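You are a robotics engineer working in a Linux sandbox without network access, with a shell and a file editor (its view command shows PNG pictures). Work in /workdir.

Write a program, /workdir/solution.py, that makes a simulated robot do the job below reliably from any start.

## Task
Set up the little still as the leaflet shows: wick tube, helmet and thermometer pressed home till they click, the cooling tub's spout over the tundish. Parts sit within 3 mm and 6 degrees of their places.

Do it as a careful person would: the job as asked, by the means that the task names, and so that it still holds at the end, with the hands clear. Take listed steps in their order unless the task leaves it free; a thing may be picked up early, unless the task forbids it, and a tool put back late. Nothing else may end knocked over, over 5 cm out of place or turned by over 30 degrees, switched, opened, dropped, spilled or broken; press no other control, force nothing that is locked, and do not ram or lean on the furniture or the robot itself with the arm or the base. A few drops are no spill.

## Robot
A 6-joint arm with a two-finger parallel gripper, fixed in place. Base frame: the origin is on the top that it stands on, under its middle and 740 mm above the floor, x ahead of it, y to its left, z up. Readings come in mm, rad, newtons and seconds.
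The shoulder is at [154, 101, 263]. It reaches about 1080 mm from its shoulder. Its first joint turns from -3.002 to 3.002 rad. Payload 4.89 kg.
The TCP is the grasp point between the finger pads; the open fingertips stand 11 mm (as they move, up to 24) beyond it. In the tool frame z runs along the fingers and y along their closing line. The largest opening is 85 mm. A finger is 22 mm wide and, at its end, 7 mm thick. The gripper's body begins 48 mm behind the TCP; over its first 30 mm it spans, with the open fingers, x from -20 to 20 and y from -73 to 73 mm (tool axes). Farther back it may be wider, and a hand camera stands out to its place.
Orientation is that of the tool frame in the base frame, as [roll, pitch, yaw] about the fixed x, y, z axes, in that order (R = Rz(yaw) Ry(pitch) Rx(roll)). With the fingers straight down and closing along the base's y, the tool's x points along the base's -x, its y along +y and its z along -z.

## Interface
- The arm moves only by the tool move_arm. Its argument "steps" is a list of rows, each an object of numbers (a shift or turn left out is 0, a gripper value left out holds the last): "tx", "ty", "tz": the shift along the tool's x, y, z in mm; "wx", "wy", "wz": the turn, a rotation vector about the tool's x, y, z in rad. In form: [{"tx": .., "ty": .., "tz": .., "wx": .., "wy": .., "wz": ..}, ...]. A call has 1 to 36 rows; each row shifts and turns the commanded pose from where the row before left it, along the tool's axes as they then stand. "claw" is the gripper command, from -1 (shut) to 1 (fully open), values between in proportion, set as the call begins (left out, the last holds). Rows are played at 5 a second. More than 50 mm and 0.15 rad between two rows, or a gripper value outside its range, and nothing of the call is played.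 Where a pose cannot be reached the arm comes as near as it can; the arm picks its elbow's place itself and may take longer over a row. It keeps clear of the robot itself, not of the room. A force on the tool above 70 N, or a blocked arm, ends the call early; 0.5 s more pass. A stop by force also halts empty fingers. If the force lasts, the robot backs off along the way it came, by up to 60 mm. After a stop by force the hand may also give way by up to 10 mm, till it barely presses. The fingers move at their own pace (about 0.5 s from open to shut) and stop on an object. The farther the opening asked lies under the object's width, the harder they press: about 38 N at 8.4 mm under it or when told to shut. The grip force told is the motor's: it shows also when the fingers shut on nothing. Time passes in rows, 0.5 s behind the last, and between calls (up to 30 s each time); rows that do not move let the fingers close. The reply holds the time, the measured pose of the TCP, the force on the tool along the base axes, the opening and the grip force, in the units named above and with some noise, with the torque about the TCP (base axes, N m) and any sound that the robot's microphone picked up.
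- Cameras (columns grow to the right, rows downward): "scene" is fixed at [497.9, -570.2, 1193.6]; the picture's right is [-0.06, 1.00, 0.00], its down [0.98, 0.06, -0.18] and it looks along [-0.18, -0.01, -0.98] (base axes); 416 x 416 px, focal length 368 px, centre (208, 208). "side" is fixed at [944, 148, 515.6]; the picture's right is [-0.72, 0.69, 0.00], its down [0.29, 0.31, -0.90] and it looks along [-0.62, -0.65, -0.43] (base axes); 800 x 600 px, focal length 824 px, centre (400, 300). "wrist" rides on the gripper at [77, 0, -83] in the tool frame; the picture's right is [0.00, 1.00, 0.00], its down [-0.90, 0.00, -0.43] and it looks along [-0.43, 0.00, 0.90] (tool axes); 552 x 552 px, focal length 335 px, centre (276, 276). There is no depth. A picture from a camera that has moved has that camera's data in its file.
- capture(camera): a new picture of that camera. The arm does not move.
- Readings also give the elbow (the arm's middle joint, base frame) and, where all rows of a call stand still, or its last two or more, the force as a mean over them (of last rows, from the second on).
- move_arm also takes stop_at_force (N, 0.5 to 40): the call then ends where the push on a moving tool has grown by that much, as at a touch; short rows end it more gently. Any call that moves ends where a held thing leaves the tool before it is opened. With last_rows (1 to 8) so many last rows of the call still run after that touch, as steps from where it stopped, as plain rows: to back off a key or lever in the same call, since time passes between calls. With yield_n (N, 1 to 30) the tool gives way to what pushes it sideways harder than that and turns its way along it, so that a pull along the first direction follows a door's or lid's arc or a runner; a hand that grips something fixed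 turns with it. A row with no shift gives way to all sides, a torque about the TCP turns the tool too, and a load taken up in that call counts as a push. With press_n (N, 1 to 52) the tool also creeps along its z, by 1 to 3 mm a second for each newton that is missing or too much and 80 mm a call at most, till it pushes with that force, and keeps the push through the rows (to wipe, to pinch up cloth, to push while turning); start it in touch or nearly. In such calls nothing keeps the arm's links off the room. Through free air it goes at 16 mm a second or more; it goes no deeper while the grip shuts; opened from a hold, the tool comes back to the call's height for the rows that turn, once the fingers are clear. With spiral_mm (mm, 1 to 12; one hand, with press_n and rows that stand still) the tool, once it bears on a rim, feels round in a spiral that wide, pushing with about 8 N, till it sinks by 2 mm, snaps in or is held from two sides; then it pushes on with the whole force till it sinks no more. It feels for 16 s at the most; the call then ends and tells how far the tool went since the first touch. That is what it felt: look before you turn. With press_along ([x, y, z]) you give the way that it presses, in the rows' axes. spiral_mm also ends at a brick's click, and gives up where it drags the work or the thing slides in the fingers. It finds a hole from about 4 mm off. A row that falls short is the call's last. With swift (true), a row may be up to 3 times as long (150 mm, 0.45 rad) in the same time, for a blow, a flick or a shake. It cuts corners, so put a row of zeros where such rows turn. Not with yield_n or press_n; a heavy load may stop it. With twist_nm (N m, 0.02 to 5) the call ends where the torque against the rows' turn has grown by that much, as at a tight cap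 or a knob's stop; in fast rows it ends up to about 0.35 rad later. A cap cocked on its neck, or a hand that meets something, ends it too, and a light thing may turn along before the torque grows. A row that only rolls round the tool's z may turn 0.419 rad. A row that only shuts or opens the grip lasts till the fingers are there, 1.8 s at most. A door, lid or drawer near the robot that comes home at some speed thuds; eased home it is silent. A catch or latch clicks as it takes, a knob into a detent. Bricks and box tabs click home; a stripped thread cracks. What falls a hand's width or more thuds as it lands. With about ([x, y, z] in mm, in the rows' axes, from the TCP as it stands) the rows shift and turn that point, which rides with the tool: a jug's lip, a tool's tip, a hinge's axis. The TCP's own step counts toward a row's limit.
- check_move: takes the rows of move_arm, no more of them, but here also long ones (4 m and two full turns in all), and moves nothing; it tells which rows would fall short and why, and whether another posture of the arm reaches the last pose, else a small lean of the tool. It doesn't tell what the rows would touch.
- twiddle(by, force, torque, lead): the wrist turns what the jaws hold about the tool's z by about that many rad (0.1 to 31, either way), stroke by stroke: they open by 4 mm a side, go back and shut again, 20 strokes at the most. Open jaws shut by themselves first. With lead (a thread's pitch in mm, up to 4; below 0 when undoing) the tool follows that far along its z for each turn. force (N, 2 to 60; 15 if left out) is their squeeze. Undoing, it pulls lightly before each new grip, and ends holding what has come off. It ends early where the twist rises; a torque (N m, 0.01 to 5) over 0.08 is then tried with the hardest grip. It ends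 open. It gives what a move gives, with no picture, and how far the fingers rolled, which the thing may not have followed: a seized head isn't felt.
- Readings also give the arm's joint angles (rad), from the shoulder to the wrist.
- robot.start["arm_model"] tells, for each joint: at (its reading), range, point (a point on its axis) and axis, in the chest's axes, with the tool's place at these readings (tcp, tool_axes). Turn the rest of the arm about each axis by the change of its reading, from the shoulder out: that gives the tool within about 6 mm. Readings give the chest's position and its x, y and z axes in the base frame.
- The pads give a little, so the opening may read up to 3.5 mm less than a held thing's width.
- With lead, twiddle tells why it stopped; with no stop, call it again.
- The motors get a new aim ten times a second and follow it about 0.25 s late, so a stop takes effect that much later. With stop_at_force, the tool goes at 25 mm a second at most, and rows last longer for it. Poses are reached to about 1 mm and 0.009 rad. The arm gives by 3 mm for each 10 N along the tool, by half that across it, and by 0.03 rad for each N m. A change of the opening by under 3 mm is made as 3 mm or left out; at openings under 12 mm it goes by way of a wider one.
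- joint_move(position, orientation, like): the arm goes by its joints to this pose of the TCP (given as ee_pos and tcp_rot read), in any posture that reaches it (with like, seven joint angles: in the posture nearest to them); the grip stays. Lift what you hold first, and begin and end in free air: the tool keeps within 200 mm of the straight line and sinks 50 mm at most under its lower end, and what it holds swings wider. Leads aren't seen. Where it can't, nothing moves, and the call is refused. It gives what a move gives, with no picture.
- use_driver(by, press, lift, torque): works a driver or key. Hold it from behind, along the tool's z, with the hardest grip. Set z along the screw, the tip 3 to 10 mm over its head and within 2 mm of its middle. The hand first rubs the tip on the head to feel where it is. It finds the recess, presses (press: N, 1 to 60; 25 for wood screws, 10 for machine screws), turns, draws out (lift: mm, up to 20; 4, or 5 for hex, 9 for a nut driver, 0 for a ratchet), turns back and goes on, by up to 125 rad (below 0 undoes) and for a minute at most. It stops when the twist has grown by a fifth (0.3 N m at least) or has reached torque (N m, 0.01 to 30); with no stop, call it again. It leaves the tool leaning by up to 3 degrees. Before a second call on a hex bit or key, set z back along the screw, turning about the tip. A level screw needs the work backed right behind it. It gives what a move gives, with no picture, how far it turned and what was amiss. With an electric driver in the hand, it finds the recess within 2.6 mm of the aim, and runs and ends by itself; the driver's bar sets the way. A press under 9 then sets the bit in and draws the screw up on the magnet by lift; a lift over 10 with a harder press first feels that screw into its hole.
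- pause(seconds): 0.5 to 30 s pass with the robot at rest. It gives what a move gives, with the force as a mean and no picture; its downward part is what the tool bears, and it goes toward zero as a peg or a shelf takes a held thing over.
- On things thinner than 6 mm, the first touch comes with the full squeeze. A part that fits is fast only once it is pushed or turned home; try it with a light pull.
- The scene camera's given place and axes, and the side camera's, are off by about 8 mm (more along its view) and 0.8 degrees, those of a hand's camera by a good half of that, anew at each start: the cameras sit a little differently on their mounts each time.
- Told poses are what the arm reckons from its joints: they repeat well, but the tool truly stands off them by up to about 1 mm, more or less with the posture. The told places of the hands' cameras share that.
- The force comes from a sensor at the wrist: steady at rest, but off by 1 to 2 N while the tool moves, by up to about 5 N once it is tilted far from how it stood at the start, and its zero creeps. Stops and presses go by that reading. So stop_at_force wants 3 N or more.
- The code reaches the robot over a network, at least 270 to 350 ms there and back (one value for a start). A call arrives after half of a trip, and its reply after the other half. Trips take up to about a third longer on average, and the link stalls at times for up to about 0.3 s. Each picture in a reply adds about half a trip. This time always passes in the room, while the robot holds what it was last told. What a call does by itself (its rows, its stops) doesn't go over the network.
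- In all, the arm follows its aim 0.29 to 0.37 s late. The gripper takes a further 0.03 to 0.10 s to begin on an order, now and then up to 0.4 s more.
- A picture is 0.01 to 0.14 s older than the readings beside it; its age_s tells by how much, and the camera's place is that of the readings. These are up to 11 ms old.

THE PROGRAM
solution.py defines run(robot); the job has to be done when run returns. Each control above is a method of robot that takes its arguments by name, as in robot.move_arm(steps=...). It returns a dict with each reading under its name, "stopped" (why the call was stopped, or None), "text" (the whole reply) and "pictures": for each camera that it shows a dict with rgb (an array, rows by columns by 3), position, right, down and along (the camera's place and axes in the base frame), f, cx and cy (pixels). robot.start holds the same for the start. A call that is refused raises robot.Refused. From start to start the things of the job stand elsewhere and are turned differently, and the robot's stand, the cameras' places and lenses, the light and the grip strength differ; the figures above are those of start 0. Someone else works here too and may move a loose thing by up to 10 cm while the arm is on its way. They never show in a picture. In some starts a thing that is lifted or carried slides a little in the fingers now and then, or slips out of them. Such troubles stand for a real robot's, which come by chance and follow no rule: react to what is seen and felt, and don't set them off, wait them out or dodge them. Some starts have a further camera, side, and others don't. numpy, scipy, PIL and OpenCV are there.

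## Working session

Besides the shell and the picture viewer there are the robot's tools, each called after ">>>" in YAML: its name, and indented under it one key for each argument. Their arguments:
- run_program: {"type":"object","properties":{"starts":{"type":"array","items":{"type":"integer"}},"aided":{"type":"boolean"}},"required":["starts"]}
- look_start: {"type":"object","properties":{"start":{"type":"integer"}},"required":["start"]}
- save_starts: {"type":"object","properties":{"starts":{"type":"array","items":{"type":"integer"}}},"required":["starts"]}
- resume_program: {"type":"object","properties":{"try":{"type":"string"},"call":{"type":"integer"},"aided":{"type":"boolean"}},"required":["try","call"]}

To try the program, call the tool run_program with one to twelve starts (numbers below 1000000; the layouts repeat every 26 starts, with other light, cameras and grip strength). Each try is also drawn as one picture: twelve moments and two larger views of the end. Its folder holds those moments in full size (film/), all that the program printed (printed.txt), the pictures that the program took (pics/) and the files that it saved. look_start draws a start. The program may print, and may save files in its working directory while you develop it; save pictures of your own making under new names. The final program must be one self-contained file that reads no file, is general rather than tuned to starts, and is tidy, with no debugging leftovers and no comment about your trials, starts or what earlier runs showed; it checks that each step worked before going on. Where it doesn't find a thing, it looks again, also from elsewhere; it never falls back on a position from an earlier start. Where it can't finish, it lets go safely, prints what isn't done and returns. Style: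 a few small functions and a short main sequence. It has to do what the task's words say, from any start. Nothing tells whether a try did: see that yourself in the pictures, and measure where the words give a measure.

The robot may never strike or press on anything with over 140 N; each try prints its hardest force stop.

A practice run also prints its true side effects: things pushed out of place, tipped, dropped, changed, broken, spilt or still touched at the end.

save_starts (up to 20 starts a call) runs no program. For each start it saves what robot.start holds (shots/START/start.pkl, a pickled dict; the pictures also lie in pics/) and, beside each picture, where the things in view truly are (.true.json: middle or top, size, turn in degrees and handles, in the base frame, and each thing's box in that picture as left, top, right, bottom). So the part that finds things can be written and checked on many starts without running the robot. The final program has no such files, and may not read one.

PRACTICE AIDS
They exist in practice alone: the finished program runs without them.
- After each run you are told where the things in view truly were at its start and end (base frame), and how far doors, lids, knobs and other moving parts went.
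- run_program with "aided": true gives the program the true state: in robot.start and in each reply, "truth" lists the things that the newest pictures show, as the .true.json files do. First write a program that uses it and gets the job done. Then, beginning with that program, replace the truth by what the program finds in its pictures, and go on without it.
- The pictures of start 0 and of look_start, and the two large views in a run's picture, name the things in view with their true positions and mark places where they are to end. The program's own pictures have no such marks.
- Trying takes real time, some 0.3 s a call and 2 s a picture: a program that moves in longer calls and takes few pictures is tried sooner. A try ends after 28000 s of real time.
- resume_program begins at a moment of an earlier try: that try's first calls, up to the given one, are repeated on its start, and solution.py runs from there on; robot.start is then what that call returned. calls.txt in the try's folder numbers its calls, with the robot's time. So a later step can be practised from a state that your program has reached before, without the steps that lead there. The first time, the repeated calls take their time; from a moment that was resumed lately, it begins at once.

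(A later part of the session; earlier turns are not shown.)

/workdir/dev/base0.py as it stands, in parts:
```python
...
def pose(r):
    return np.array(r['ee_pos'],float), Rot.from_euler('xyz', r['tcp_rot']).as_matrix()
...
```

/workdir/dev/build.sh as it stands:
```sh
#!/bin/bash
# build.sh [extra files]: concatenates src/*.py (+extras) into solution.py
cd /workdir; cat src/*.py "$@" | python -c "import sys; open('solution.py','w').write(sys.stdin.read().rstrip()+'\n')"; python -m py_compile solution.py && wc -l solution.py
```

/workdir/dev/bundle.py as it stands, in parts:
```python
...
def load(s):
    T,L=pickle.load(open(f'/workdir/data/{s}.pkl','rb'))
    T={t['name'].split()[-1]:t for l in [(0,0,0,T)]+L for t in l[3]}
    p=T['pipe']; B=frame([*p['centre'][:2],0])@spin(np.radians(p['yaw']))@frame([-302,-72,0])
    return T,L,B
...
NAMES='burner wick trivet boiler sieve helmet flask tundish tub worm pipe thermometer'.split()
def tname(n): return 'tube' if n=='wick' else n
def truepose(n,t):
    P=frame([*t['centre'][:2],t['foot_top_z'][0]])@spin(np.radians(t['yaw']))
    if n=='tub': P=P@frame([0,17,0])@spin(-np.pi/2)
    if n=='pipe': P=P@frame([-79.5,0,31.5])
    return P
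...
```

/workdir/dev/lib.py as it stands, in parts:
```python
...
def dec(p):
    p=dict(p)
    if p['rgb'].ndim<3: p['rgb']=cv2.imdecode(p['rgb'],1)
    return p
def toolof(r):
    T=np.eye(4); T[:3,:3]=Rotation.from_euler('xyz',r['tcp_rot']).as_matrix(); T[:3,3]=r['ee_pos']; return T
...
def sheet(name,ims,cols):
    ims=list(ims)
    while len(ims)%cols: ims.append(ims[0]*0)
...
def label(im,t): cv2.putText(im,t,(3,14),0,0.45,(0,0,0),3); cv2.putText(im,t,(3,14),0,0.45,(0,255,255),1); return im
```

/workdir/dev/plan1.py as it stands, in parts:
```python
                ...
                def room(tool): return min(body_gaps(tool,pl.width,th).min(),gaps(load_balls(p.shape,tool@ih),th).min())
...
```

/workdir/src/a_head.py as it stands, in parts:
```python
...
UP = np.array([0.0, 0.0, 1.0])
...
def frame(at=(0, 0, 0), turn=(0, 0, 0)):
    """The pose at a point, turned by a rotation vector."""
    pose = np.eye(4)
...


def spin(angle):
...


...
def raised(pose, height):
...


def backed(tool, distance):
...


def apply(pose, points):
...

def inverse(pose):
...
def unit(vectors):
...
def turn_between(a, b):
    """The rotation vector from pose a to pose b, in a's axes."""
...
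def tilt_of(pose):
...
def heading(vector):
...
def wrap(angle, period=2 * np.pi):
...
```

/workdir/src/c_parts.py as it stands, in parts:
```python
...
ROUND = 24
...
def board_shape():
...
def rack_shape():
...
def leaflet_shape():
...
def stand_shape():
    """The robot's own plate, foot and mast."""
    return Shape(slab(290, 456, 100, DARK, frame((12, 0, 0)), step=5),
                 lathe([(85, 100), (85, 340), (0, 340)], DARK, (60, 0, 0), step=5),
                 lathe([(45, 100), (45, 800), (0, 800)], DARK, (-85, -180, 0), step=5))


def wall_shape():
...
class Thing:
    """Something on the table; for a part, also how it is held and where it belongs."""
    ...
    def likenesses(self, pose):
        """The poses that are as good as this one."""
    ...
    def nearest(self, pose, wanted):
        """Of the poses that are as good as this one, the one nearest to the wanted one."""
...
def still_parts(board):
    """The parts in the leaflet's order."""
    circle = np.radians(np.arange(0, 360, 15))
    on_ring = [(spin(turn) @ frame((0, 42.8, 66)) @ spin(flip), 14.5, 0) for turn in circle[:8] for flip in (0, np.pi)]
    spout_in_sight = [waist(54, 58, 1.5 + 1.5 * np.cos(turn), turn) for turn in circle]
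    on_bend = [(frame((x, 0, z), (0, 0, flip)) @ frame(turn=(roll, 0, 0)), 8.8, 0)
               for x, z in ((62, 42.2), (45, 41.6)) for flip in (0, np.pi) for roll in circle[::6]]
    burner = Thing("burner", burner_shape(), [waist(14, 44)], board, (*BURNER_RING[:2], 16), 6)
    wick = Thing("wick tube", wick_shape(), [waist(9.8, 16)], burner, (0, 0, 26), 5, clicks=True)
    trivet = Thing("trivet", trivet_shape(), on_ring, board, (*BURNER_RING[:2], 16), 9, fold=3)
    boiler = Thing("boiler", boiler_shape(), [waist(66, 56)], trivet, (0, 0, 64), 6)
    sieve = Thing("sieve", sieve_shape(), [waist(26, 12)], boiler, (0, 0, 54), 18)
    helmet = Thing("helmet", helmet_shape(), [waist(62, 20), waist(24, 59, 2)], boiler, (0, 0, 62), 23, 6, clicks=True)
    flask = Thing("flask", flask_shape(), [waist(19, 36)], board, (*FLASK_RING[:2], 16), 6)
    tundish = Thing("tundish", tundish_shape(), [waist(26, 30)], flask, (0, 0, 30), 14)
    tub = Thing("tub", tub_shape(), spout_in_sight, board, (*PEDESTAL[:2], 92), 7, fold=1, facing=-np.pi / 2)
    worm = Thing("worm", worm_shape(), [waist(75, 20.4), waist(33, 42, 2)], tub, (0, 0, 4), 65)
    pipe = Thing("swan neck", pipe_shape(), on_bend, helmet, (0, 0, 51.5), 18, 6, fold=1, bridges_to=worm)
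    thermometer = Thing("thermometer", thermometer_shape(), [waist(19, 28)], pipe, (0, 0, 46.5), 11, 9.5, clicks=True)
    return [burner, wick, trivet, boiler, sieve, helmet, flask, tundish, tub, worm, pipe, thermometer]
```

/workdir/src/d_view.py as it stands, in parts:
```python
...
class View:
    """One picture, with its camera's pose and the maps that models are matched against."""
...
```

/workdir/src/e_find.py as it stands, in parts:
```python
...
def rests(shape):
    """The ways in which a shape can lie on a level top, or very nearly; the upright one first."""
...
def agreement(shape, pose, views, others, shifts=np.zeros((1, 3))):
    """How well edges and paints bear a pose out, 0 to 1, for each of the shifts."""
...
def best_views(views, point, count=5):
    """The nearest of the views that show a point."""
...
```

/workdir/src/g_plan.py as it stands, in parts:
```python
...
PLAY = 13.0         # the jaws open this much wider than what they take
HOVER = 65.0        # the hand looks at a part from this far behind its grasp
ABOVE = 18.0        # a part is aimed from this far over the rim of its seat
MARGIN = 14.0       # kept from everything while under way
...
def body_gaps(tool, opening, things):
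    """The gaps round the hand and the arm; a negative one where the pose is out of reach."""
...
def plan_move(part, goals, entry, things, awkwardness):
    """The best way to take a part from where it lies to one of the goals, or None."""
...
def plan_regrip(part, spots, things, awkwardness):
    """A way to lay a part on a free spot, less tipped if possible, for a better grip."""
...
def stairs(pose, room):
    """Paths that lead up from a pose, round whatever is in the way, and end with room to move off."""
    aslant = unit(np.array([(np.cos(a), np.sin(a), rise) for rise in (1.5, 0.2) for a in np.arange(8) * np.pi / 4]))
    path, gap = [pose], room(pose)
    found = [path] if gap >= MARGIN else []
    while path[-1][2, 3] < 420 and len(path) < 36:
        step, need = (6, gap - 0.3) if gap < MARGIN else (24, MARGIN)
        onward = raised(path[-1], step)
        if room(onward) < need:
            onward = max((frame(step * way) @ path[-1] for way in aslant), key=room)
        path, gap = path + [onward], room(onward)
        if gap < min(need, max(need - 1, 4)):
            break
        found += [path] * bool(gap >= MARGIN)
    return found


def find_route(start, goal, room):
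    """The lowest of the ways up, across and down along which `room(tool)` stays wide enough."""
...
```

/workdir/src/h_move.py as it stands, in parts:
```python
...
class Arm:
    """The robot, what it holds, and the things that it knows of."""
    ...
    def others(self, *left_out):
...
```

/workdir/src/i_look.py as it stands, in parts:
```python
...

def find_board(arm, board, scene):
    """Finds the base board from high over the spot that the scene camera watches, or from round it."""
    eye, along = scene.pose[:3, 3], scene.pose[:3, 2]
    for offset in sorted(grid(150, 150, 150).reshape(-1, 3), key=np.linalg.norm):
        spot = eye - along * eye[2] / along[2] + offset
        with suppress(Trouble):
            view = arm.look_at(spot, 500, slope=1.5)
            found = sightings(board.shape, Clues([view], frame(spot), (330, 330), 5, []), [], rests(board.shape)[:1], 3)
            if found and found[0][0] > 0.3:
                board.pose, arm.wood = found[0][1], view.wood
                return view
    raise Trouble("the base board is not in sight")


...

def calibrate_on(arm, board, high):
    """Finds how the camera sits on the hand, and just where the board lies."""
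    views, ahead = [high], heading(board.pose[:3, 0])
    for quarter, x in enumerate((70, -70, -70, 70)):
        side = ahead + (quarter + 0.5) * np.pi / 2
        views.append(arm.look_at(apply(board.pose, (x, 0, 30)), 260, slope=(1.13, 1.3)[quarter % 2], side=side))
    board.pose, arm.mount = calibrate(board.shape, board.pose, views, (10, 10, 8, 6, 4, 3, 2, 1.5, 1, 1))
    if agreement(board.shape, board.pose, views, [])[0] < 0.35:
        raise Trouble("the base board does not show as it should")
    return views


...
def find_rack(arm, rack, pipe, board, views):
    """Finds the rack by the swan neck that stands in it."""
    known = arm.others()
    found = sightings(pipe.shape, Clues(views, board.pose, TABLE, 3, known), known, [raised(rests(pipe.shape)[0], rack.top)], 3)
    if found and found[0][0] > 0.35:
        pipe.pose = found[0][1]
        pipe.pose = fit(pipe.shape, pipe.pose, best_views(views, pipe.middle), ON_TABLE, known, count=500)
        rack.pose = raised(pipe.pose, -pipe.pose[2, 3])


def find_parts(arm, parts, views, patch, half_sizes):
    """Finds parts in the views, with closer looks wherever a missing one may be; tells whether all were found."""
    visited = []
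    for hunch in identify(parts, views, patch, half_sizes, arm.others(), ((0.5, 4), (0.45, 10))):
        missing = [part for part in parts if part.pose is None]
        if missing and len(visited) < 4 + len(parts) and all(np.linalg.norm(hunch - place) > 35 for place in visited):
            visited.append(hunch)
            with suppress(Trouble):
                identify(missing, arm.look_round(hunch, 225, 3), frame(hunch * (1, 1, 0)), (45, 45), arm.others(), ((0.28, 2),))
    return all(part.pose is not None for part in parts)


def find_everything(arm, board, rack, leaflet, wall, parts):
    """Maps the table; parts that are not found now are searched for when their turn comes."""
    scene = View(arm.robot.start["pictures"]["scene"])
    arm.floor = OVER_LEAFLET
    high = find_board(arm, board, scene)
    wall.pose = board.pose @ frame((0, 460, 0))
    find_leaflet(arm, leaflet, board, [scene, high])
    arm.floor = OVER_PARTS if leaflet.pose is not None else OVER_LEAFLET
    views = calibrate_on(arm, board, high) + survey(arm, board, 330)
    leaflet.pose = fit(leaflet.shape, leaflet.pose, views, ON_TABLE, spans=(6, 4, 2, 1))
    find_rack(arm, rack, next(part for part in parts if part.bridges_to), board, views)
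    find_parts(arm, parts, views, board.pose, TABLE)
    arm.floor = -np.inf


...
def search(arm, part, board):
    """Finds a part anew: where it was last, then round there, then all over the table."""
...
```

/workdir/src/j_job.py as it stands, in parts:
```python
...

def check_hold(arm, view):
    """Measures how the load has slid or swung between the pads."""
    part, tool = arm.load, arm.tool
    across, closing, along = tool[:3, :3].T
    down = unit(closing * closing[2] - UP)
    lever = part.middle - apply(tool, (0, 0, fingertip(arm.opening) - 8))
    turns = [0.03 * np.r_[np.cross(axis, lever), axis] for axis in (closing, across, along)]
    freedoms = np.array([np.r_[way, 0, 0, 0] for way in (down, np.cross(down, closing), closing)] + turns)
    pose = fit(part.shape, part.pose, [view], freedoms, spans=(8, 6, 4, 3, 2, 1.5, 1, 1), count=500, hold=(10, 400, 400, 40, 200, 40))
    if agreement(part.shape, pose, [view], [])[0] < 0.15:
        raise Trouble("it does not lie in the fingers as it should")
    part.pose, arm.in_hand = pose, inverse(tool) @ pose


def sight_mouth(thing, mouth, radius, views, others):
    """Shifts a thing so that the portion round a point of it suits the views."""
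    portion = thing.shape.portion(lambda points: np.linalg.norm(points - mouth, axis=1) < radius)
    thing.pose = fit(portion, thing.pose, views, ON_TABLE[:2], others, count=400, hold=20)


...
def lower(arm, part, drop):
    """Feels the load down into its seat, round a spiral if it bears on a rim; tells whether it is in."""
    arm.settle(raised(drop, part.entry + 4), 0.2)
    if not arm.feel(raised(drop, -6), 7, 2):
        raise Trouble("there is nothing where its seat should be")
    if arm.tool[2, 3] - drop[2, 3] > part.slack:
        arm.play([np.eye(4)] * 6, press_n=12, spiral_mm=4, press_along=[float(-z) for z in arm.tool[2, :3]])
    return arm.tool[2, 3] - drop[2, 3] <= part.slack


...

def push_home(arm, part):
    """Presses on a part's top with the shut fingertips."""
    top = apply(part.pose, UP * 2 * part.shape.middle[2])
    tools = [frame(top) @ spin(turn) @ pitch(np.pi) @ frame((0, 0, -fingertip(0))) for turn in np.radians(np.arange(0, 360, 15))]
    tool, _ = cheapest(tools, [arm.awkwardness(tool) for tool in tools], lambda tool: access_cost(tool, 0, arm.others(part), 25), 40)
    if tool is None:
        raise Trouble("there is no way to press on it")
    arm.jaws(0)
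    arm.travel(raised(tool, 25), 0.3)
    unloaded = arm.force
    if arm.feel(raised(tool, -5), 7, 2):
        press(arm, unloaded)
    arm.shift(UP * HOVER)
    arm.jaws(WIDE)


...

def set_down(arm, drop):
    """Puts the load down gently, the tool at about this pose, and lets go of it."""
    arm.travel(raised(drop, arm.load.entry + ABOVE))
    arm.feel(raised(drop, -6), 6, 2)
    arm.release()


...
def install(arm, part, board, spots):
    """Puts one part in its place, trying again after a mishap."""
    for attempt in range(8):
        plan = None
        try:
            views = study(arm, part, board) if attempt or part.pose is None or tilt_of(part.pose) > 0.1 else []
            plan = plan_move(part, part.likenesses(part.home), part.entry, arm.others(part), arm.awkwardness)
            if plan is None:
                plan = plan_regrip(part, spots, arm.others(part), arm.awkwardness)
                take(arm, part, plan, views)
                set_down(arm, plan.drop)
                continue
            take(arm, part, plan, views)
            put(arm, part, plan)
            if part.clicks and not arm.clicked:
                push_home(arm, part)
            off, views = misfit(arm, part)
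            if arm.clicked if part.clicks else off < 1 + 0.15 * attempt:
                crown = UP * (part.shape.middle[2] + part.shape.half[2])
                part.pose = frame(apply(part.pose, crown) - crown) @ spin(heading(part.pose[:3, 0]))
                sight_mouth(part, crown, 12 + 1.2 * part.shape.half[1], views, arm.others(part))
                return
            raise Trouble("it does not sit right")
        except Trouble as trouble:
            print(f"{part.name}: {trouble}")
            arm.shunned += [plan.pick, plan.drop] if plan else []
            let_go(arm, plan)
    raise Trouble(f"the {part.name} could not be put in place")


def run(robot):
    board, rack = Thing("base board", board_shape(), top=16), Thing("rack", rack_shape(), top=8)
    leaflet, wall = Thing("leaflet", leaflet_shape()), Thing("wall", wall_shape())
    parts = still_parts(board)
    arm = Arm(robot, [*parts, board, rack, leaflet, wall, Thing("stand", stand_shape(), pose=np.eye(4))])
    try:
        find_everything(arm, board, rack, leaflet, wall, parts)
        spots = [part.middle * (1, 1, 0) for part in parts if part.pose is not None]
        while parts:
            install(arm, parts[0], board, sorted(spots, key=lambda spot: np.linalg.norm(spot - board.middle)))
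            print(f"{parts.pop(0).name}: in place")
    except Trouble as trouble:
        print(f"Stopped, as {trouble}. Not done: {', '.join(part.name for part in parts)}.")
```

```bash
cd /workdir && cat > dev/spy.py <<'E'


import pickle,time,sys,traceback
np.set_printoptions(precision=1,suppress=True,linewidth=200,legacy='1.25')
LOG=[]; TXT=open('trace.txt','w'); S=None; STOP=None
def say(*a): print(f'#{S.n}',*a,file=TXT,flush=True)
def stack():
    f=sys._getframe(2); out=[]; part=''
    while f:
        n=f.f_code.co_name
        if n in ('install',): part=f.f_locals['part'].name
        if n not in ('look','wrapped','run','<module>','play','<genexpr>') and f.f_globals is globals(): out.append(n)
        f=f.f_back
    return part+':'+'<'.join(o for o in out if o!='install')
class Spy:
    def __init__(s,r): s.r=r; s.start=r.start; s.Refused=r.Refused; s.truth={t['name'].split()[-1]:t for t in r.start.get('truth',[])}; s.last=r.start; s.n=0; s.arm=None
    def move_arm(s,**k):
        s.n+=1; s.last=r=s.r.move_arm(**k)
        if (r['stopped'] and 'as was asked' not in r['stopped']) or 'press_n' in k or 'heard' in r['text']: say('   MOVE',stack(),[a for a in k if a not in('steps','press_along')],' | '.join(l.split(';')[0] for l in r['text'].split('\n') if not l.startswith(('chest','joint','elbow','tcp_rot','time','ee_pos','torque','grip_f','mean'))))
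        return r
    def capture(s,**k):
        s.n+=1; c=s.r.capture(**k)
        for t in c.get('truth',[]):
            n=t['name'].split()[-1]; o=s.truth.get(n); s.truth[n]=t
            if o and np.linalg.norm(np.subtract(o['centre'],t['centre']))>3 and not (s.cur and tn(s.cur)==n and not stack().count('take')): say('   TRUTH MOVED',n,o['centre'],t['centre'],t['tilt'])
        for p in c['pictures'].values():
            p=dict(p); p['rgb']=cv2.imencode('.jpg',p['rgb'],[1,93,cv2.IMWRITE_JPEG_SAMPLING_FACTOR,cv2.IMWRITE_JPEG_SAMPLING_FACTOR_444])[1]
            a=s.arm; LOG.append((stack(),p,{k:v for k,v in s.last.items() if k!='pictures'},c.get('truth'),dict(n=s.n,mount=a.mount,wood=a.wood,load=a.load and a.load.name,poses={t.name:t.pose for t in a.things})))
        return c
    cur=None
def tn(p): return {'wick tube':'tube','swan neck':'pipe','base board':'board'}.get(p.name,p.name)
def terr(p):
    t=S.truth.get(tn(p))
    if t is None or p.pose is None: return 'none' if p.pose is None else f'{p.middle} tilt {np.degrees(tilt_of(p.pose)):.0f}'
    h=apply(p.pose,p.shape.hull); c=p.middle if p.name not in('worm',) else p.middle
    y=''
    if p.fold!=ROUND and t['tilt']<10: y=f" yaw {np.degrees(wrap(heading(p.pose[:3,0])-np.radians(t['yaw']-90*(p.name=='tub')),2*np.pi/p.fold)):.1f}"
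    return f"err {c-t['centre']} tilt {np.degrees(tilt_of(p.pose)):.1f}/{t['tilt']}{y}"
def hook(name,after,before=None):
    f=globals()[name]
    def wrapped(*a,**k):
        b=before(*a) if before else None; t0=time.process_time()
        try: r=f(*a,**k)
        except Trouble as e: say(' ',name,'TROUBLE',e); raise
        m=after(r,b,*a)
        if m is not None: say(' ',name,m,*([f'{time.process_time()-t0:.0f}s'] if time.process_time()-t0>8 else []))
        return r
    globals()[name]=wrapped
class Quit(BaseException): pass
def _inst(arm,part,*a):
    S.cur=part; say('==',part.name,S.last['time'])
    if STOP==part.name: raise Quit
def _fe(r,b,arm,board,rack,leaf,wall,parts):
    for p in parts: say('    ',p.name,terr(p))
    t=S.truth.get('leaflet'); return f"mount {arm.mount[:3,3]} board {board.pose[:2,3]} leaflet {leaf.pose[:2,3]} {t and t['centre']} rack {rack.pose is not None and (inverse(board.pose)@rack.pose)[:3,3]}"
_init=Arm.__init__
def _i(s,*a): _init(s,*a); S.arm=s
Arm.__init__=_i
hook('install',lambda *a:None,_inst); hook('find_everything',_fe)
hook('find_board',lambda v,b,arm,board,sc:f"{agreement(board.shape,board.pose,[v],[])[0]:.2f} {board.pose[:2,3]}")
hook('combed',lambda r,b,*a:f"{r[0]:.2f}")
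hook('calibrate_on',lambda V,b,arm,board,h:f"{agreement(board.shape,board.pose,V,[])[0]:.2f}")
hook('survey',lambda V,b,*a:len(V))
hook('identify',lambda r,b,parts,views,*a:f"found {[(p.name,round(agreement(p.shape,p.pose,best_views(views,p.middle),S.arm.others(p))[0],2)) for p in b if p.pose is not None]} missing {[p.name for p in parts if p.pose is None]}",lambda parts,*a:[p for p in parts if p.pose is None])
hook('locate',lambda r,b,p,v,e,o:f"{agreement(p.shape,p.pose,[v],o)[0]:.2f} moved {p.pose[:3,3]-b[:3,3]} {terr(p)}",lambda p,*a:p.pose)
hook('plan_move',lambda r,b,p,*a:r and f"cost {r.cost:.1f} w {r.width} lift {r.lift} lean {np.degrees(np.pi-tilt_of(r.pick)):.0f}/{np.degrees(np.pi-tilt_of(r.drop)):.0f} at {r.pick[:3,3]}")
hook('plan_regrip',lambda *a:'')
hook('take',lambda r,b,arm,*a:f"width {arm.opening} F {arm.force}")
hook('check_hold',lambda r,b,arm,v:f"{agreement(arm.load.shape,arm.load.pose,[v],[])[0]:.2f} d {(arm.in_hand-b)[:3,3]} {np.degrees(b[:3,:3]@turn_between(b,arm.in_hand))} {terr(arm.load)}",lambda arm,v:arm.in_hand.copy())
hook('sight_mouth',lambda r,b,t,*a:f"{t.name} {(t.pose-b)[:2,3]}",lambda t,*a:t.pose)
hook('lower',lambda r,b,arm,p,drop:f"{r} {(arm.tool-drop)[:3,3]}")
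hook('press',lambda r,b,arm,u:f"clicked {arm.clicked} sank {(arm.tool-b[0])[:3,3]} calls {S.n-b[1]} F {arm.force-u}",lambda arm,u:(arm.tool,S.n))
hook('misfit',lambda r,b,arm,p:f"{r[0]:.2f} score {agreement(p.shape,p.pose,r[1],arm.others(p))[0]:.2f} d {p.middle-apply(p.nearest(p.home,p.pose),p.shape.middle)} {terr(p)}")
for _n in ('put','push_home','set_down','search','study','let_go'): hook(_n,(lambda *a:None) if _n=='put' else (lambda *a:''))
_run=run; _print=print
def print(*a,**k):
    if 'file' in k: return _print(*a,**k)
    say('PRINT',*a)
    if 'in place' not in str(a[0]) or 'Stopped' in str(a[0]): _print(*a)
def run(robot):
    global S
    S=Spy(robot)
    try: _run(S)
    except Quit: pass
    except Exception: say(traceback.format_exc()); raise
    finally: pickle.dump(LOG,open('log.pkl','wb')); say('END',S.last['time'],time.process_time())
E
echo "STOP='burner'" > /tmp/stop.py; dev/build.sh dev/spy.py /tmp/stop.py
```

```text
1684 solution.py
```

>>> run_program:
  starts: [2,8,21,32]
  aided: true

```text
start 2: the program ran to its end; ended at 163 s after 42 calls; force stops 0; side effects: none; picture: runs/013_start2/film.png
truly, at the start (base frame, mm): spirit burner middle [449.0, -407.0, 16.0], turned 133.0 degrees; iron trivet middle [339.0, -937.0, 35.0], turned -61.0 degrees; copper boiler middle [401.0, -779.0, 36.0], turned 2.0 degrees; mash sieve middle [272.0, -722.0, 16.0], turned 87.0 degrees; sample flask middle [392.0, -296.0, 22.0], turned 34.0 degrees; enamel tundish middle [457.0, -33.0, 16.0], turned -141.0 degrees; cooling tub middle [468.0, -211.0, 34.0], turned 73.0 degrees; copper worm middle [145.0, -387.0, 42.0], turned -34.0 degrees; swan neck pipe middle [228.0, -200.0, 53.0], turned 90.0 degrees; copper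 helmet middle [461.0, -598.0, 35.0], turned -83.0 degrees; still thermometer middle [440.0, -515.0, 12.0], turned 89.0 degrees
truly, at the end (base frame, mm): spirit burner middle [449.0, -407.0, 16.0], turned 133.0 degrees; iron trivet middle [339.0, -937.0, 35.0], turned -61.0 degrees; copper boiler middle [401.0, -779.0, 36.0], turned 2.0 degrees; mash sieve middle [272.0, -722.0, 16.0], turned 87.0 degrees; sample flask middle [392.0, -296.0, 22.0], turned 34.0 degrees; enamel tundish middle [457.0, -33.0, 16.0], turned -141.0 degrees; cooling tub middle [468.0, -211.0, 34.0], turned 73.0 degrees; copper worm middle [145.0, -387.0, 42.0], turned -34.0 degrees; swan neck pipe middle [228.0, -200.0, 53.0], turned 90.0 degrees; brass wick tube middle [163.0, -579.0, 10.0], turned 17.0 degrees; copper helmet middle [461.0, -598.0, 35.0], turned -83.0 degrees; still thermometer middle [440.0, -515.0, 12.0], turned 89.0 degrees

start 8: the program ran to its end; ended at 178 s after 48 calls; force stops 0; side effects: none; picture: runs/013_start8/film.png
truly, at the start (base frame, mm): spirit burner middle [186.0, -636.0, 16.0], turned -70.0 degrees; iron trivet middle [240.0, -846.0, 35.0], turned -59.0 degrees; copper boiler middle [283.0, -696.0, 36.0], turned 93.0 degrees; mash sieve middle [447.0, -438.0, 16.0], turned -158.0 degrees; sample flask middle [377.0, -204.0, 22.0], turned -124.0 degrees; enamel tundish middle [224.0, -306.0, 10.0], turned -178.0 degrees; cooling tub middle [478.0, -282.0, 34.0], turned -21.0 degrees; copper worm middle [257.0, -191.0, 28.0], turned -80.0 degrees; swan neck pipe middle [229.0, -151.0, 53.0], turned 90.0 degrees; brass wick tube middle [505.0, -46.0, 10.0], turned -85.0 degrees; copper helmet middle [455.0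, -622.0, 35.0], turned 178.0 degrees; still thermometer middle [215.0, -437.0, 9.0], turned -137.0 degrees
truly, at the end (base frame, mm): spirit burner middle [186.0, -636.0, 16.0], turned -70.0 degrees; iron trivet middle [240.0, -846.0, 35.0], turned -59.0 degrees; copper boiler middle [283.0, -696.0, 36.0], turned 93.0 degrees; mash sieve middle [447.0, -438.0, 16.0], turned -158.0 degrees; sample flask middle [377.0, -204.0, 22.0], turned -124.0 degrees; enamel tundish middle [224.0, -306.0, 10.0], turned -178.0 degrees; cooling tub middle [478.0, -282.0, 34.0], turned -21.0 degrees; copper worm middle [257.0, -191.0, 28.0], turned -80.0 degrees; swan neck pipe middle [229.0, -151.0, 53.0], turned 90.0 degrees; brass wick tube middle [505.0, -46.0, 10.0], turned -85.0 degrees; copper helmet middle [455.0, -622.0, 35.0], turned 178.0 degrees; still thermometer middle [215.0, -437.0, 9.0], turned -137.0 degrees

start 21: the program ran to its end; ended at 162 s after 41 calls; force stops 0; side effects: none; picture: runs/013_start21/film.png
truly, at the start (base frame, mm): spirit burner middle [427.0, -347.0, 16.0], turned 88.0 degrees; iron trivet middle [374.0, -748.0, 35.0], turned -91.0 degrees; copper boiler middle [111.0, -424.0, 36.0], turned -111.0 degrees; mash sieve middle [445.0, -576.0, 16.0], turned 2.0 degrees; sample flask middle [384.0, -184.0, 22.0], turned 11.0 degrees; enamel tundish middle [445.0, -227.0, 16.0], turned 136.0 degrees; cooling tub middle [422.0, 31.0, 34.0], turned 168.0 degrees; copper worm middle [391.0, -86.0, 42.0], turned -104.0 degrees; swan neck pipe middle [228.0, -100.0, 53.0], turned 90.0 degrees; brass wick tube middle [187.0, -308.0, 10.0], turned 137.0 degrees; copper helmet middle [512.0, -764.0, 35.0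], turned 117.0 degrees; still thermometer middle [450.0, -487.0, 12.0], turned -157.0 degrees
truly, at the end (base frame, mm): spirit burner middle [427.0, -347.0, 16.0], turned 88.0 degrees; iron trivet middle [374.0, -748.0, 35.0], turned -91.0 degrees; copper boiler middle [111.0, -424.0, 36.0], turned -111.0 degrees; mash sieve middle [445.0, -576.0, 16.0], turned 2.0 degrees; sample flask middle [384.0, -184.0, 22.0], turned 11.0 degrees; enamel tundish middle [445.0, -227.0, 16.0], turned 136.0 degrees; cooling tub middle [422.0, 31.0, 34.0], turned 168.0 degrees; copper worm middle [391.0, -86.0, 42.0], turned -104.0 degrees; swan neck pipe middle [228.0, -100.0, 53.0], turned 90.0 degrees; brass wick tube middle [187.0, -308.0, 10.0], turned 137.0 degrees; copper helmet middle [512.0, -764.0, 35.0], turned 117.0 degrees; still thermometer middle [450.0, -487.0, 12.0], turned -157.0 degrees

start 32: the program ran to its end; ended at 0 s after 0 calls; force stops 0; side effects: none; picture: runs/013_start32/film.png
truly, at the start (base frame, mm): spirit burner middle [294.0, -829.0, 16.0], turned -149.0 degrees; iron trivet middle [431.0, -629.0, 35.0], turned -39.0 degrees; copper boiler middle [254.0, -728.0, 36.0], turned -82.0 degrees; mash sieve middle [425.0, -894.0, 16.0], turned -15.0 degrees; sample flask middle [407.0, -320.0, 22.0], turned -123.0 degrees; enamel tundish middle [465.0, -211.0, 16.0], turned -88.0 degrees; cooling tub middle [420.0, -111.0, 34.0], turned -125.0 degrees; copper worm middle [375.0, -251.0, 42.0], turned -68.0 degrees; swan neck pipe middle [230.0, -201.0, 53.0], turned 90.0 degrees; brass wick tube middle [123.0, -293.0, 10.0], turned 33.0 degrees; copper helmet middle [409.0, -780.0, 35.0], turned 137.0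 degrees; still thermometer middle [484.0, -382.0, 12.0], turned 131.0 degrees; leaflet middle [-12.0, -823.0, 133.0], turned 93.0 degrees
truly, at the end (base frame, mm): spirit burner middle [294.0, -829.0, 16.0], turned -149.0 degrees; iron trivet middle [431.0, -629.0, 35.0], turned -39.0 degrees; copper boiler middle [254.0, -728.0, 36.0], turned -82.0 degrees; mash sieve middle [425.0, -894.0, 16.0], turned -15.0 degrees; sample flask middle [407.0, -320.0, 22.0], turned -123.0 degrees; enamel tundish middle [465.0, -211.0, 16.0], turned -88.0 degrees; cooling tub middle [420.0, -111.0, 34.0], turned -125.0 degrees; copper worm middle [375.0, -251.0, 42.0], turned -68.0 degrees; swan neck pipe middle [230.0, -201.0, 53.0], turned 90.0 degrees; brass wick tube middle [123.0, -293.0, 10.0], turned 33.0 degrees; copper helmet middle [409.0, -780.0, 35.0], turned 137.0 degrees; still thermometer middle [484.0, -382.0, 12.0], turned 131.0 degrees; leaflet middle [-12.0, -823.0, 133.0], turned 93.0 degrees
Stopped, as the base board is not in sight. Not done: burner, wick tube, trivet, boiler, sieve, helmet, flask, tundish, tub, worm, swan neck, thermometer.
```

```bash
cd /workdir; for s in 2 8 21 32; do echo "--- $s"; cat runs/013_start$s/trace.txt | cut -c1-330; done; python - <<'E'
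import pickle
for s in (32,6,4,5,11,16,27):
    st=pickle.load(open(f'shots/{s}/start.pkl','rb')); print(s,st['ee_pos'],st['tcp_rot'],st['joint angles'])
E
```

```text
--- 2
#2   find_board 0.47 [ 297.7 -506.3]
#4   combed 0.41
#14   calibrate_on 0.65
#35   survey 10
#35   identify found [('burner', 0.73), ('wick tube', 0.65), ('trivet', 0.59), ('boiler', 0.77), ('sieve', 0.69), ('helmet', 0.8), ('flask', 0.75), ('tundish', 0.64), ('tub', 0.64), ('thermometer', 0.94)] missing ['worm'] 30s
#42   identify found [('worm', 0.47)] missing []
#42      burner err [-0.8  1.7 -0.5] tilt 0.0/0
#42      wick tube err [-0.3 -0.2 -0.5] tilt 0.0/0
#42      trivet err [0.5 0.7 0. ] tilt 0.0/0 yaw -0.5
#42      boiler err [0.  0.5 0. ] tilt 0.0/0
#42      sieve err [-0.1  1.2 -0.5] tilt 0.0/0
#42      helmet err [-0.   1.2  0. ] tilt 0.0/0
#42      flask err [-0.2  0.9  0. ] tilt 0.0/0
#42      tundish err [-0.5  1.7 -0.4] tilt 0.0/0
#42      tub err [-0.5  1.7  0. ] tilt 0.0/0 yaw -0.3
#42      worm err [-0.5  0.7  0. ] tilt 0.0/0
#42      swan neck err [-0.4  0.  -0.7] tilt 0.0/0 yaw 0.2
#42      thermometer err [-0.6  1.4  0. ] tilt 0.0/0
#42   find_everything mount [-3.7 -1.7  6.6] board [ 301.1 -505.5] leaflet [  41.6 -831.6] [43.0, -831.0, 133.0] rack [227.6  71.9   0. ] 50s
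#42 == burner 162.3
#42 END 162.3 53.605129294
--- 8
#3   find_board 0.60 [ 300.9 -457.5]
#6   combed 0.45
#16   calibrate_on 0.69
#36   survey 10
#36   identify found [('burner', 0.66), ('trivet', 0.71), ('boiler', 0.8), ('sieve', 0.85), ('helmet', 0.84), ('flask', 0.78), ('tundish', 0.57), ('tub', 0.65), ('thermometer', 0.52)] missing ['wick tube', 'worm'] 45s
#42   identify found [('wick tube', 0.71)] missing ['worm']
#48   identify found [('worm', 0.49)] missing []
#48      burner err [-0.2 -0.1 -0.5] tilt 0.0/0
#48      wick tube err [ 0.2 -0.2 -0.5] tilt 0.0/0
#48      trivet err [-0.4 -0.8  0. ] tilt 0.0/0 yaw 0.1
#48      boiler err [ 0.1 -0.6  0. ] tilt 0.0/0
#48      sieve err [-0.  -0.7 -0.5] tilt 0.0/0
#48      helmet err [-0.2  0.2  0. ] tilt 0.0/0
#48      flask err [ 0.1 -0.4  0. ] tilt 0.0/0
#48      tundish err [ 0.4 -1.1 -0.2] tilt 61.1/60
#48      tub err [ 1.  -0.3  0. ] tilt 0.0/0 yaw 0.3
#48      worm err [0.  0.2 0.4] tilt 89.7/90
#48      swan neck err [ 0.2 -0.7 -0.7] tilt 0.0/0 yaw 0.1
#48      thermometer err [-0.1 -1.1  0. ] tilt 47.8/47
#48   find_everything mount [ 1.8  0.1 -3. ] board [ 302.1 -457.8] leaflet [  12.1 -710.5] [14.0, -709.0, 133.0] rack [228.  72.   0.] 68s
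#48 == burner 177.4
#48 END 177.4 70.643874576
--- 21
#2   find_board 0.56 [ 303.1 -408.6]
#5   combed 0.40
#15   calibrate_on 0.65
#35   survey 10
#35   identify found [('burner', 0.74), ('wick tube', 0.66), ('trivet', 0.63), ('boiler', 0.75), ('sieve', 0.73), ('helmet', 0.79), ('flask', 0.84), ('tundish', 0.63), ('tub', 0.66), ('thermometer', 0.65)] missing ['worm'] 33s
#41   identify found [('worm', 0.48)] missing []
#41      burner err [ 1.3  0.6 -0.5] tilt 0.0/0
#41      wick tube err [ 0.5  0.4 -0.5] tilt 0.0/0
#41      trivet err [0.7 0.4 0. ] tilt 0.0/0 yaw -0.3
#41      boiler err [0.4 1.2 0. ] tilt 0.0/0
#41      sieve err [ 1.5 -0.3 -0.5] tilt 0.0/0
#41      helmet err [0.6 0.2 0. ] tilt 0.0/0
#41      flask err [1.2 0.2 0. ] tilt 0.0/0
#41      tundish err [ 1.2 -0.3 -0.4] tilt 0.0/0
#41      tub err [1.  0.4 0. ] tilt 0.0/0 yaw -0.3
#41      worm err [0.3 0.1 0. ] tilt 0.0/0
#41      swan neck err [ 0.7  0.4 -0.7] tilt 0.0/0 yaw 0.1
#41      thermometer err [ 0.7 -0.1  0. ] tilt 0.0/0
#41   find_everything mount [ 1.  -0.6  1.3] board [ 301.8 -405.7] leaflet [  88.5 -799.7] [90.0, -800.0, 133.0] rack [227.7  72.8   0. ] 51s
#41 == burner 161.3
#41 END 161.3 54.712286931
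--- 32
#0   find_board TROUBLE the base board is not in sight
#0   find_everything TROUBLE the base board is not in sight
#0 PRINT Stopped, as the base board is not in sight. Not done: burner, wick tube, trivet, boiler, sieve, helmet, flask, tundish, tub, worm, swan neck, thermometer.
#0 END 0.0 3.825790971
32 [72.9, -599.0, 337.3] [3.141, 0.0, 3.14] [-1.775, 0.248, 0.0, 1.571, 1.819, 1.571, -1.773]
6 [335.7, -351.7, 374.0] [-3.141, 0.0, -3.141] [-1.21, -0.141, 0.0, 1.887, 1.745, 1.571, -1.21]
4 [150.0, -512.8, 337.7] [3.142, 0.0, 3.14] [-1.656, 0.061, 0.0, 1.785, 1.848, 1.571, -1.655]
5 [95.8, -545.5, 368.1] [-3.142, 0.0, 3.14] [-1.752, 0.106, 0.0, 1.658, 1.765, 1.571, -1.752]
11 [59.1, -468.7, 358.0] [3.141, 0.0, 3.14] [-1.862, -0.077, 0.0, 1.869, 1.794, 1.571, -1.861]
16 [44.3, -587.4, 324.6] [3.14, 0.0, 3.14] [-1.827, 0.229, 0.0, 1.627, 1.855, 1.571, -1.826]
27 [156.1, -570.9, 312.9] [3.141, 0.0, 3.14] [-1.637, 0.218, 0.0, 1.672, 1.888, 1.571, -1.635]
```

```bash
cd /workdir && export OMP_NUM_THREADS=1 OPENBLAS_NUM_THREADS=1; python - <<'E'
def sub(p,a,b,n=1):
    s=open(p).read(); assert s.count(a)>=1,(p,a); open(p,'w').write(s.replace(a,b))
sub('src/g_plan.py','''    aslant = unit(np.array([(np.cos(a), np.sin(a), rise) for rise in (1.5, 0.2) for a in np.arange(8) * np.pi / 4]))
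''','''    ways = unit(np.array([UP] + [(np.cos(a), np.sin(a), rise) for rise in (1.5, 0.2) for a in np.arange(8) * np.pi / 4]))
''')
sub('src/g_plan.py','''        step, need = (6, gap - 0.3) if gap < MARGIN else (24, MARGIN)
        onward = raised(path[-1], step)
        if room(onward) < need:
            onward = max((frame(step * way) @ path[-1] for way in aslant), key=room)
        path, gap = path + [onward], room(onward)
        if gap < min(need, max(need - 1, 4)):
            break
''','''        step, need = (6, min(gap, max(gap - 1, 4))) if gap < MARGIN else (24, MARGIN)
        onward = raised(path[-1], step)
        if room(onward) < min(gap + 3, MARGIN):
            onward = max((frame(step * way) @ path[-1] for way in ways), key=lambda pose: room(pose) + pose[2, 3] / 3)
        path, gap = path + [onward], room(onward)
        if gap < need:
            break
''')
E
cat > /tmp/t.py <<'E'
exec(open('/workdir/dev/bundle.py').read())
np.set_printoptions(precision=1,suppress=True,linewidth=200,legacy='1.25')
stand=Thing('stand',stand_shape(),pose=np.eye(4))
for s in range(40):
    st=pickle.load(open(f'shots/{s}/start.pkl','rb')); T=toolof(st); g=body_gaps(T,85,[stand])
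    if g.min()<16:
        p=stairs(T,lambda t:body_gaps(t,85,[stand]).min()); print(s,g,st['ee_pos'],st['elbow'],len(p),p and p[0][-1][:3,3])
E
python /tmp/t.py
```

```text
5 [357.1  25.  476.1   6.6] [95.8, -545.5, 368.1] [59.1, -46.0, 686.1] 2 [ 116.2 -538.4  403. ]
11 [347.   25.  466.  -18.1] [59.1, -468.7, 358.0] [76.0, 29.9, 686.9] 0 []
15 [364.9 483.9  -4.3] [57.9, -597.0, 375.9] [45.0, -93.0, 677.0] 0 []
16 [313.5 432.6 -10.3] [44.3, -587.4, 324.6] [42.1, -95.1, 677.0] 1 [ 104.  -603.9  424.4]
20 [376.7 495.8   7.5] [86.7, -612.9, 387.8] [48.1, -107.9, 673.9] 2 [ 103.7 -605.8  417.8]
22 [277.5  25.  396.5 -19.3] [44.4, -508.4, 288.5] [58.0, -31.9, 686.8] 2 [ 115.4 -536.1  404.5]
32 [326.3 445.3   2.3] [72.9, -599.0, 337.3] [45.9, -103.0, 675.1] 3 [ 107.  -603.2  383.4]
38 [348.4  25.  467.4   0.1] [103.7, -453.6, 359.4] [76.1, 44.9, 685.1] 3 [ 127.  -470.2  374.1]
```

View /workdir/runs/013_start32/film.png

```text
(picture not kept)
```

```bash
cd /workdir && export OMP_NUM_THREADS=1 OPENBLAS_NUM_THREADS=1; python - <<'E'
def sub(p,a,b,n=1):
    s=open(p).read(); assert s.count(a)>=1,(p,a); open(p,'w').write(s.replace(a,b))
sub('src/g_plan.py','while path[-1][2, 3] < 420 and len(path) < 36:','while (path[-1][2, 3] < 420 or not found) and len(path) < 40:')
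sub('src/c_parts.py','[(45, 100), (45, 800), (0, 800)]','[(27, 100), (27, 800), (0, 800)]')
E
python /tmp/t.py
cat > dev/plan1.py <<'E'
exec(open('/workdir/dev/bundle.py').read())
np.set_printoptions(precision=1,suppress=True,linewidth=200,legacy='1.25')
board=Thing('board',board_shape(),top=16); parts=still_parts(board); rack=Thing('rack',rack_shape(),top=8); leaf=Thing('leaflet',leaflet_shape()); stand=Thing('stand',stand_shape(),pose=np.eye(4)); wall=Thing('wall',wall_shape())
class R: pass
def tipped(p,t,turn):
    way=min(rests(p.shape),key=lambda r:abs(np.degrees(tilt_of(r))-t['tilt']))
    return frame([*t['centre'][:2],max(0,t['foot_top_z'][0])])@spin(turn)@way
for s in map(int,sys.argv[1:]):
    T={t['name'].split()[-1]:t for f in glob.glob(f'shots/{s}/pics/*.true.json') for t in json.load(open(f))['things']}
    if 'pipe' not in T: print(s,'no pipe'); continue
    r=R(); r.start=pickle.load(open(f'shots/{s}/start.pkl','rb')); arm=Arm(r,parts+[board,rack,leaf,stand,wall])
    for n,p in zip(NAMES,parts):
        t=T.get(tname(n)); p.pose=None if t is None else tipped(p,t,np.radians(t['yaw'])) if t['tilt'] else truepose(n,t)
    rack.pose=raised(parts[10].pose,-39.5); board.pose=rack.pose@frame((-226.4,-73,0)); wall.pose=board.pose@frame((0,460,0))
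    leaf.pose=frame([*T['leaflet']['centre'][:2],0])@spin(np.radians(T['leaflet']['yaw'])) if 'leaflet' in T else board.pose@frame((-280,290,0))
    out=[]; spots=sorted([p.middle*(1,1,0) for p in parts if p.pose is not None],key=lambda q:np.linalg.norm(q-board.middle)); at=toolof(r.start)
    for p in parts:
        for k in range(3):
            if p.pose is None: break
            t0=time.time(); th=arm.others(p); pl=plan_move(p,p.likenesses(p.home),p.entry,th,arm.awkwardness); re=pl is None
            if re:
                try: pl=plan_regrip(p,spots,th,arm.awkwardness)
                except Trouble: out.append(f'{p.name[:4]} NONE {time.time()-t0:.0f}s'); break
            t1=time.time(); arm.opening=pl.width+PLAY; r0=find_route(at,backed(pl.pick,HOVER),arm.room)
            arm.load,arm.in_hand,arm.opening=p,inverse(pl.pick)@p.pose,pl.width
            r1=find_route(raised(pl.pick,pl.lift),raised(pl.drop,p.entry+ABOVE),arm.room); arm.load=None
            tl=np.degrees(tilt_of(p.pose)); p.pose=pl.drop@arm.in_hand; at=backed(pl.drop,HOVER)
            if re or tl>3 or pl.cost>14 or r0 is None or r1 is None or time.time()-t0>15: out.append(f"{p.name[:4]} t{tl:.0f}{'->%d'%np.degrees(tilt_of(p.pose)) if re else ''} c{pl.cost:.0f} {np.degrees(np.pi-tilt_of(pl.pick)):.0f}/{np.degrees(np.pi-tilt_of(pl.drop)):.0f} {'X0' if r0 is None else ''}{'X1' if r1 is None else ''} {t1-t0:.0f}+{time.time()-t1:.0f}s")
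            if not re: break
        p.pose=p.home
    print(s,' | '.join(out),flush=True)
E
python - <<'E'
exec(open('/workdir/dev/bundle.py').read())
for p in still_parts(None): print(p.name,len(rests(p.shape)),sorted({round(np.degrees(tilt_of(r))) for r in rests(p.shape)}))
E
(timeout 550 python dev/plan1.py $(seq 0 2 25) > /tmp/a.txt 2>&1 &  timeout 550 python dev/plan1.py $(seq 1 2 25) > /tmp/b.txt 2>&1; wait); sort -n /tmp/a.txt /tmp/b.txt
```

```text
11 [347.   25.  466.   -1.9] [59.1, -468.7, 358.0] [76.0, 29.9, 686.9] 4 [  78.1 -487.7  367.7]
15 [364.9 483.9  11.9] [57.9, -597.0, 375.9] [45.0, -93.0, 677.0] 3 [  64.4 -603.5  382.1]
16 [313.5 432.6   5.9] [44.3, -587.4, 324.6] [42.1, -95.1, 677.0] 5 [  61.5 -604.6  338.1]
22 [277.5  25.  396.5  -3.2] [44.4, -508.4, 288.5] [58.0, -31.9, 686.8] 4 [  87.7 -508.4  353.4]
burner 4 [0, 90, 140, 180]
wick tube 6 [0, 50, 90, 140, 142, 180]
trivet 34 [0, 68, 82, 84, 88, 90, 180]
boiler 4 [0, 120, 122, 180]
sieve 3 [0, 120, 180]
helmet 3 [0, 116, 180]
flask 4 [0, 90, 116, 180]
tundish 3 [0, 62, 180]
tub 25 [0, 90, 94, 114, 122, 180]
worm 43 [0, 34, 36, 38, 40, 48, 90, 92, 104, 106, 108, 180]
swan neck 20 [0, 22, 84, 88, 90, 156, 166, 168]
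thermometer 3 [0, 48, 180]
0 
1 
2 
3 worm t34 c4 19/15  3+1s
4 worm t90 c15 15/75  7+1s | ther t48 c5 18/30  1+1s
5 
6 
7 worm t90 c9 45/45  3+1s
9 
11 
13 
15 
17 
19 
21 
```

```bash
cd /workdir && export OMP_NUM_THREADS=1 OPENBLAS_NUM_THREADS=1; cat > dev/see.py <<'E'
# see.py run/start pattern [cols size] : sheet of the logged pictures whose tag matches
exec(open('/workdir/dev/bundle.py').read())
import re
def getlog(r): return pickle.load(open(glob.glob(f'/workdir/runs/{r}/log.pkl')[0],'rb'))
def viewof(l,mount=None): return View(dec(l[1]),l[4]['mount'] if mount is None else mount,l[2]['gripper_width'],l[4]['wood'])
if __name__=='__main__':
    L=getlog(sys.argv[1]); ims=[]; cols=int(sys.argv[3]) if len(sys.argv)>3 else 3; size=int(sys.argv[4]) if len(sys.argv)>4 else 552
    for l in L:
        tag=f"#{l[4]['n']} {l[0]}"
        if re.search(sys.argv[2],tag): ims.append(label(cv2.resize(np.ascontiguousarray(dec(l[1])['rgb'][...,::-1]),(size,size),interpolation=cv2.INTER_AREA),tag[:60]))
    print(len(ims)); sheet('see',ims[:24],cols)
E
python dev/see.py 013_start8 '#4[4-8]'
```

```text
3
```

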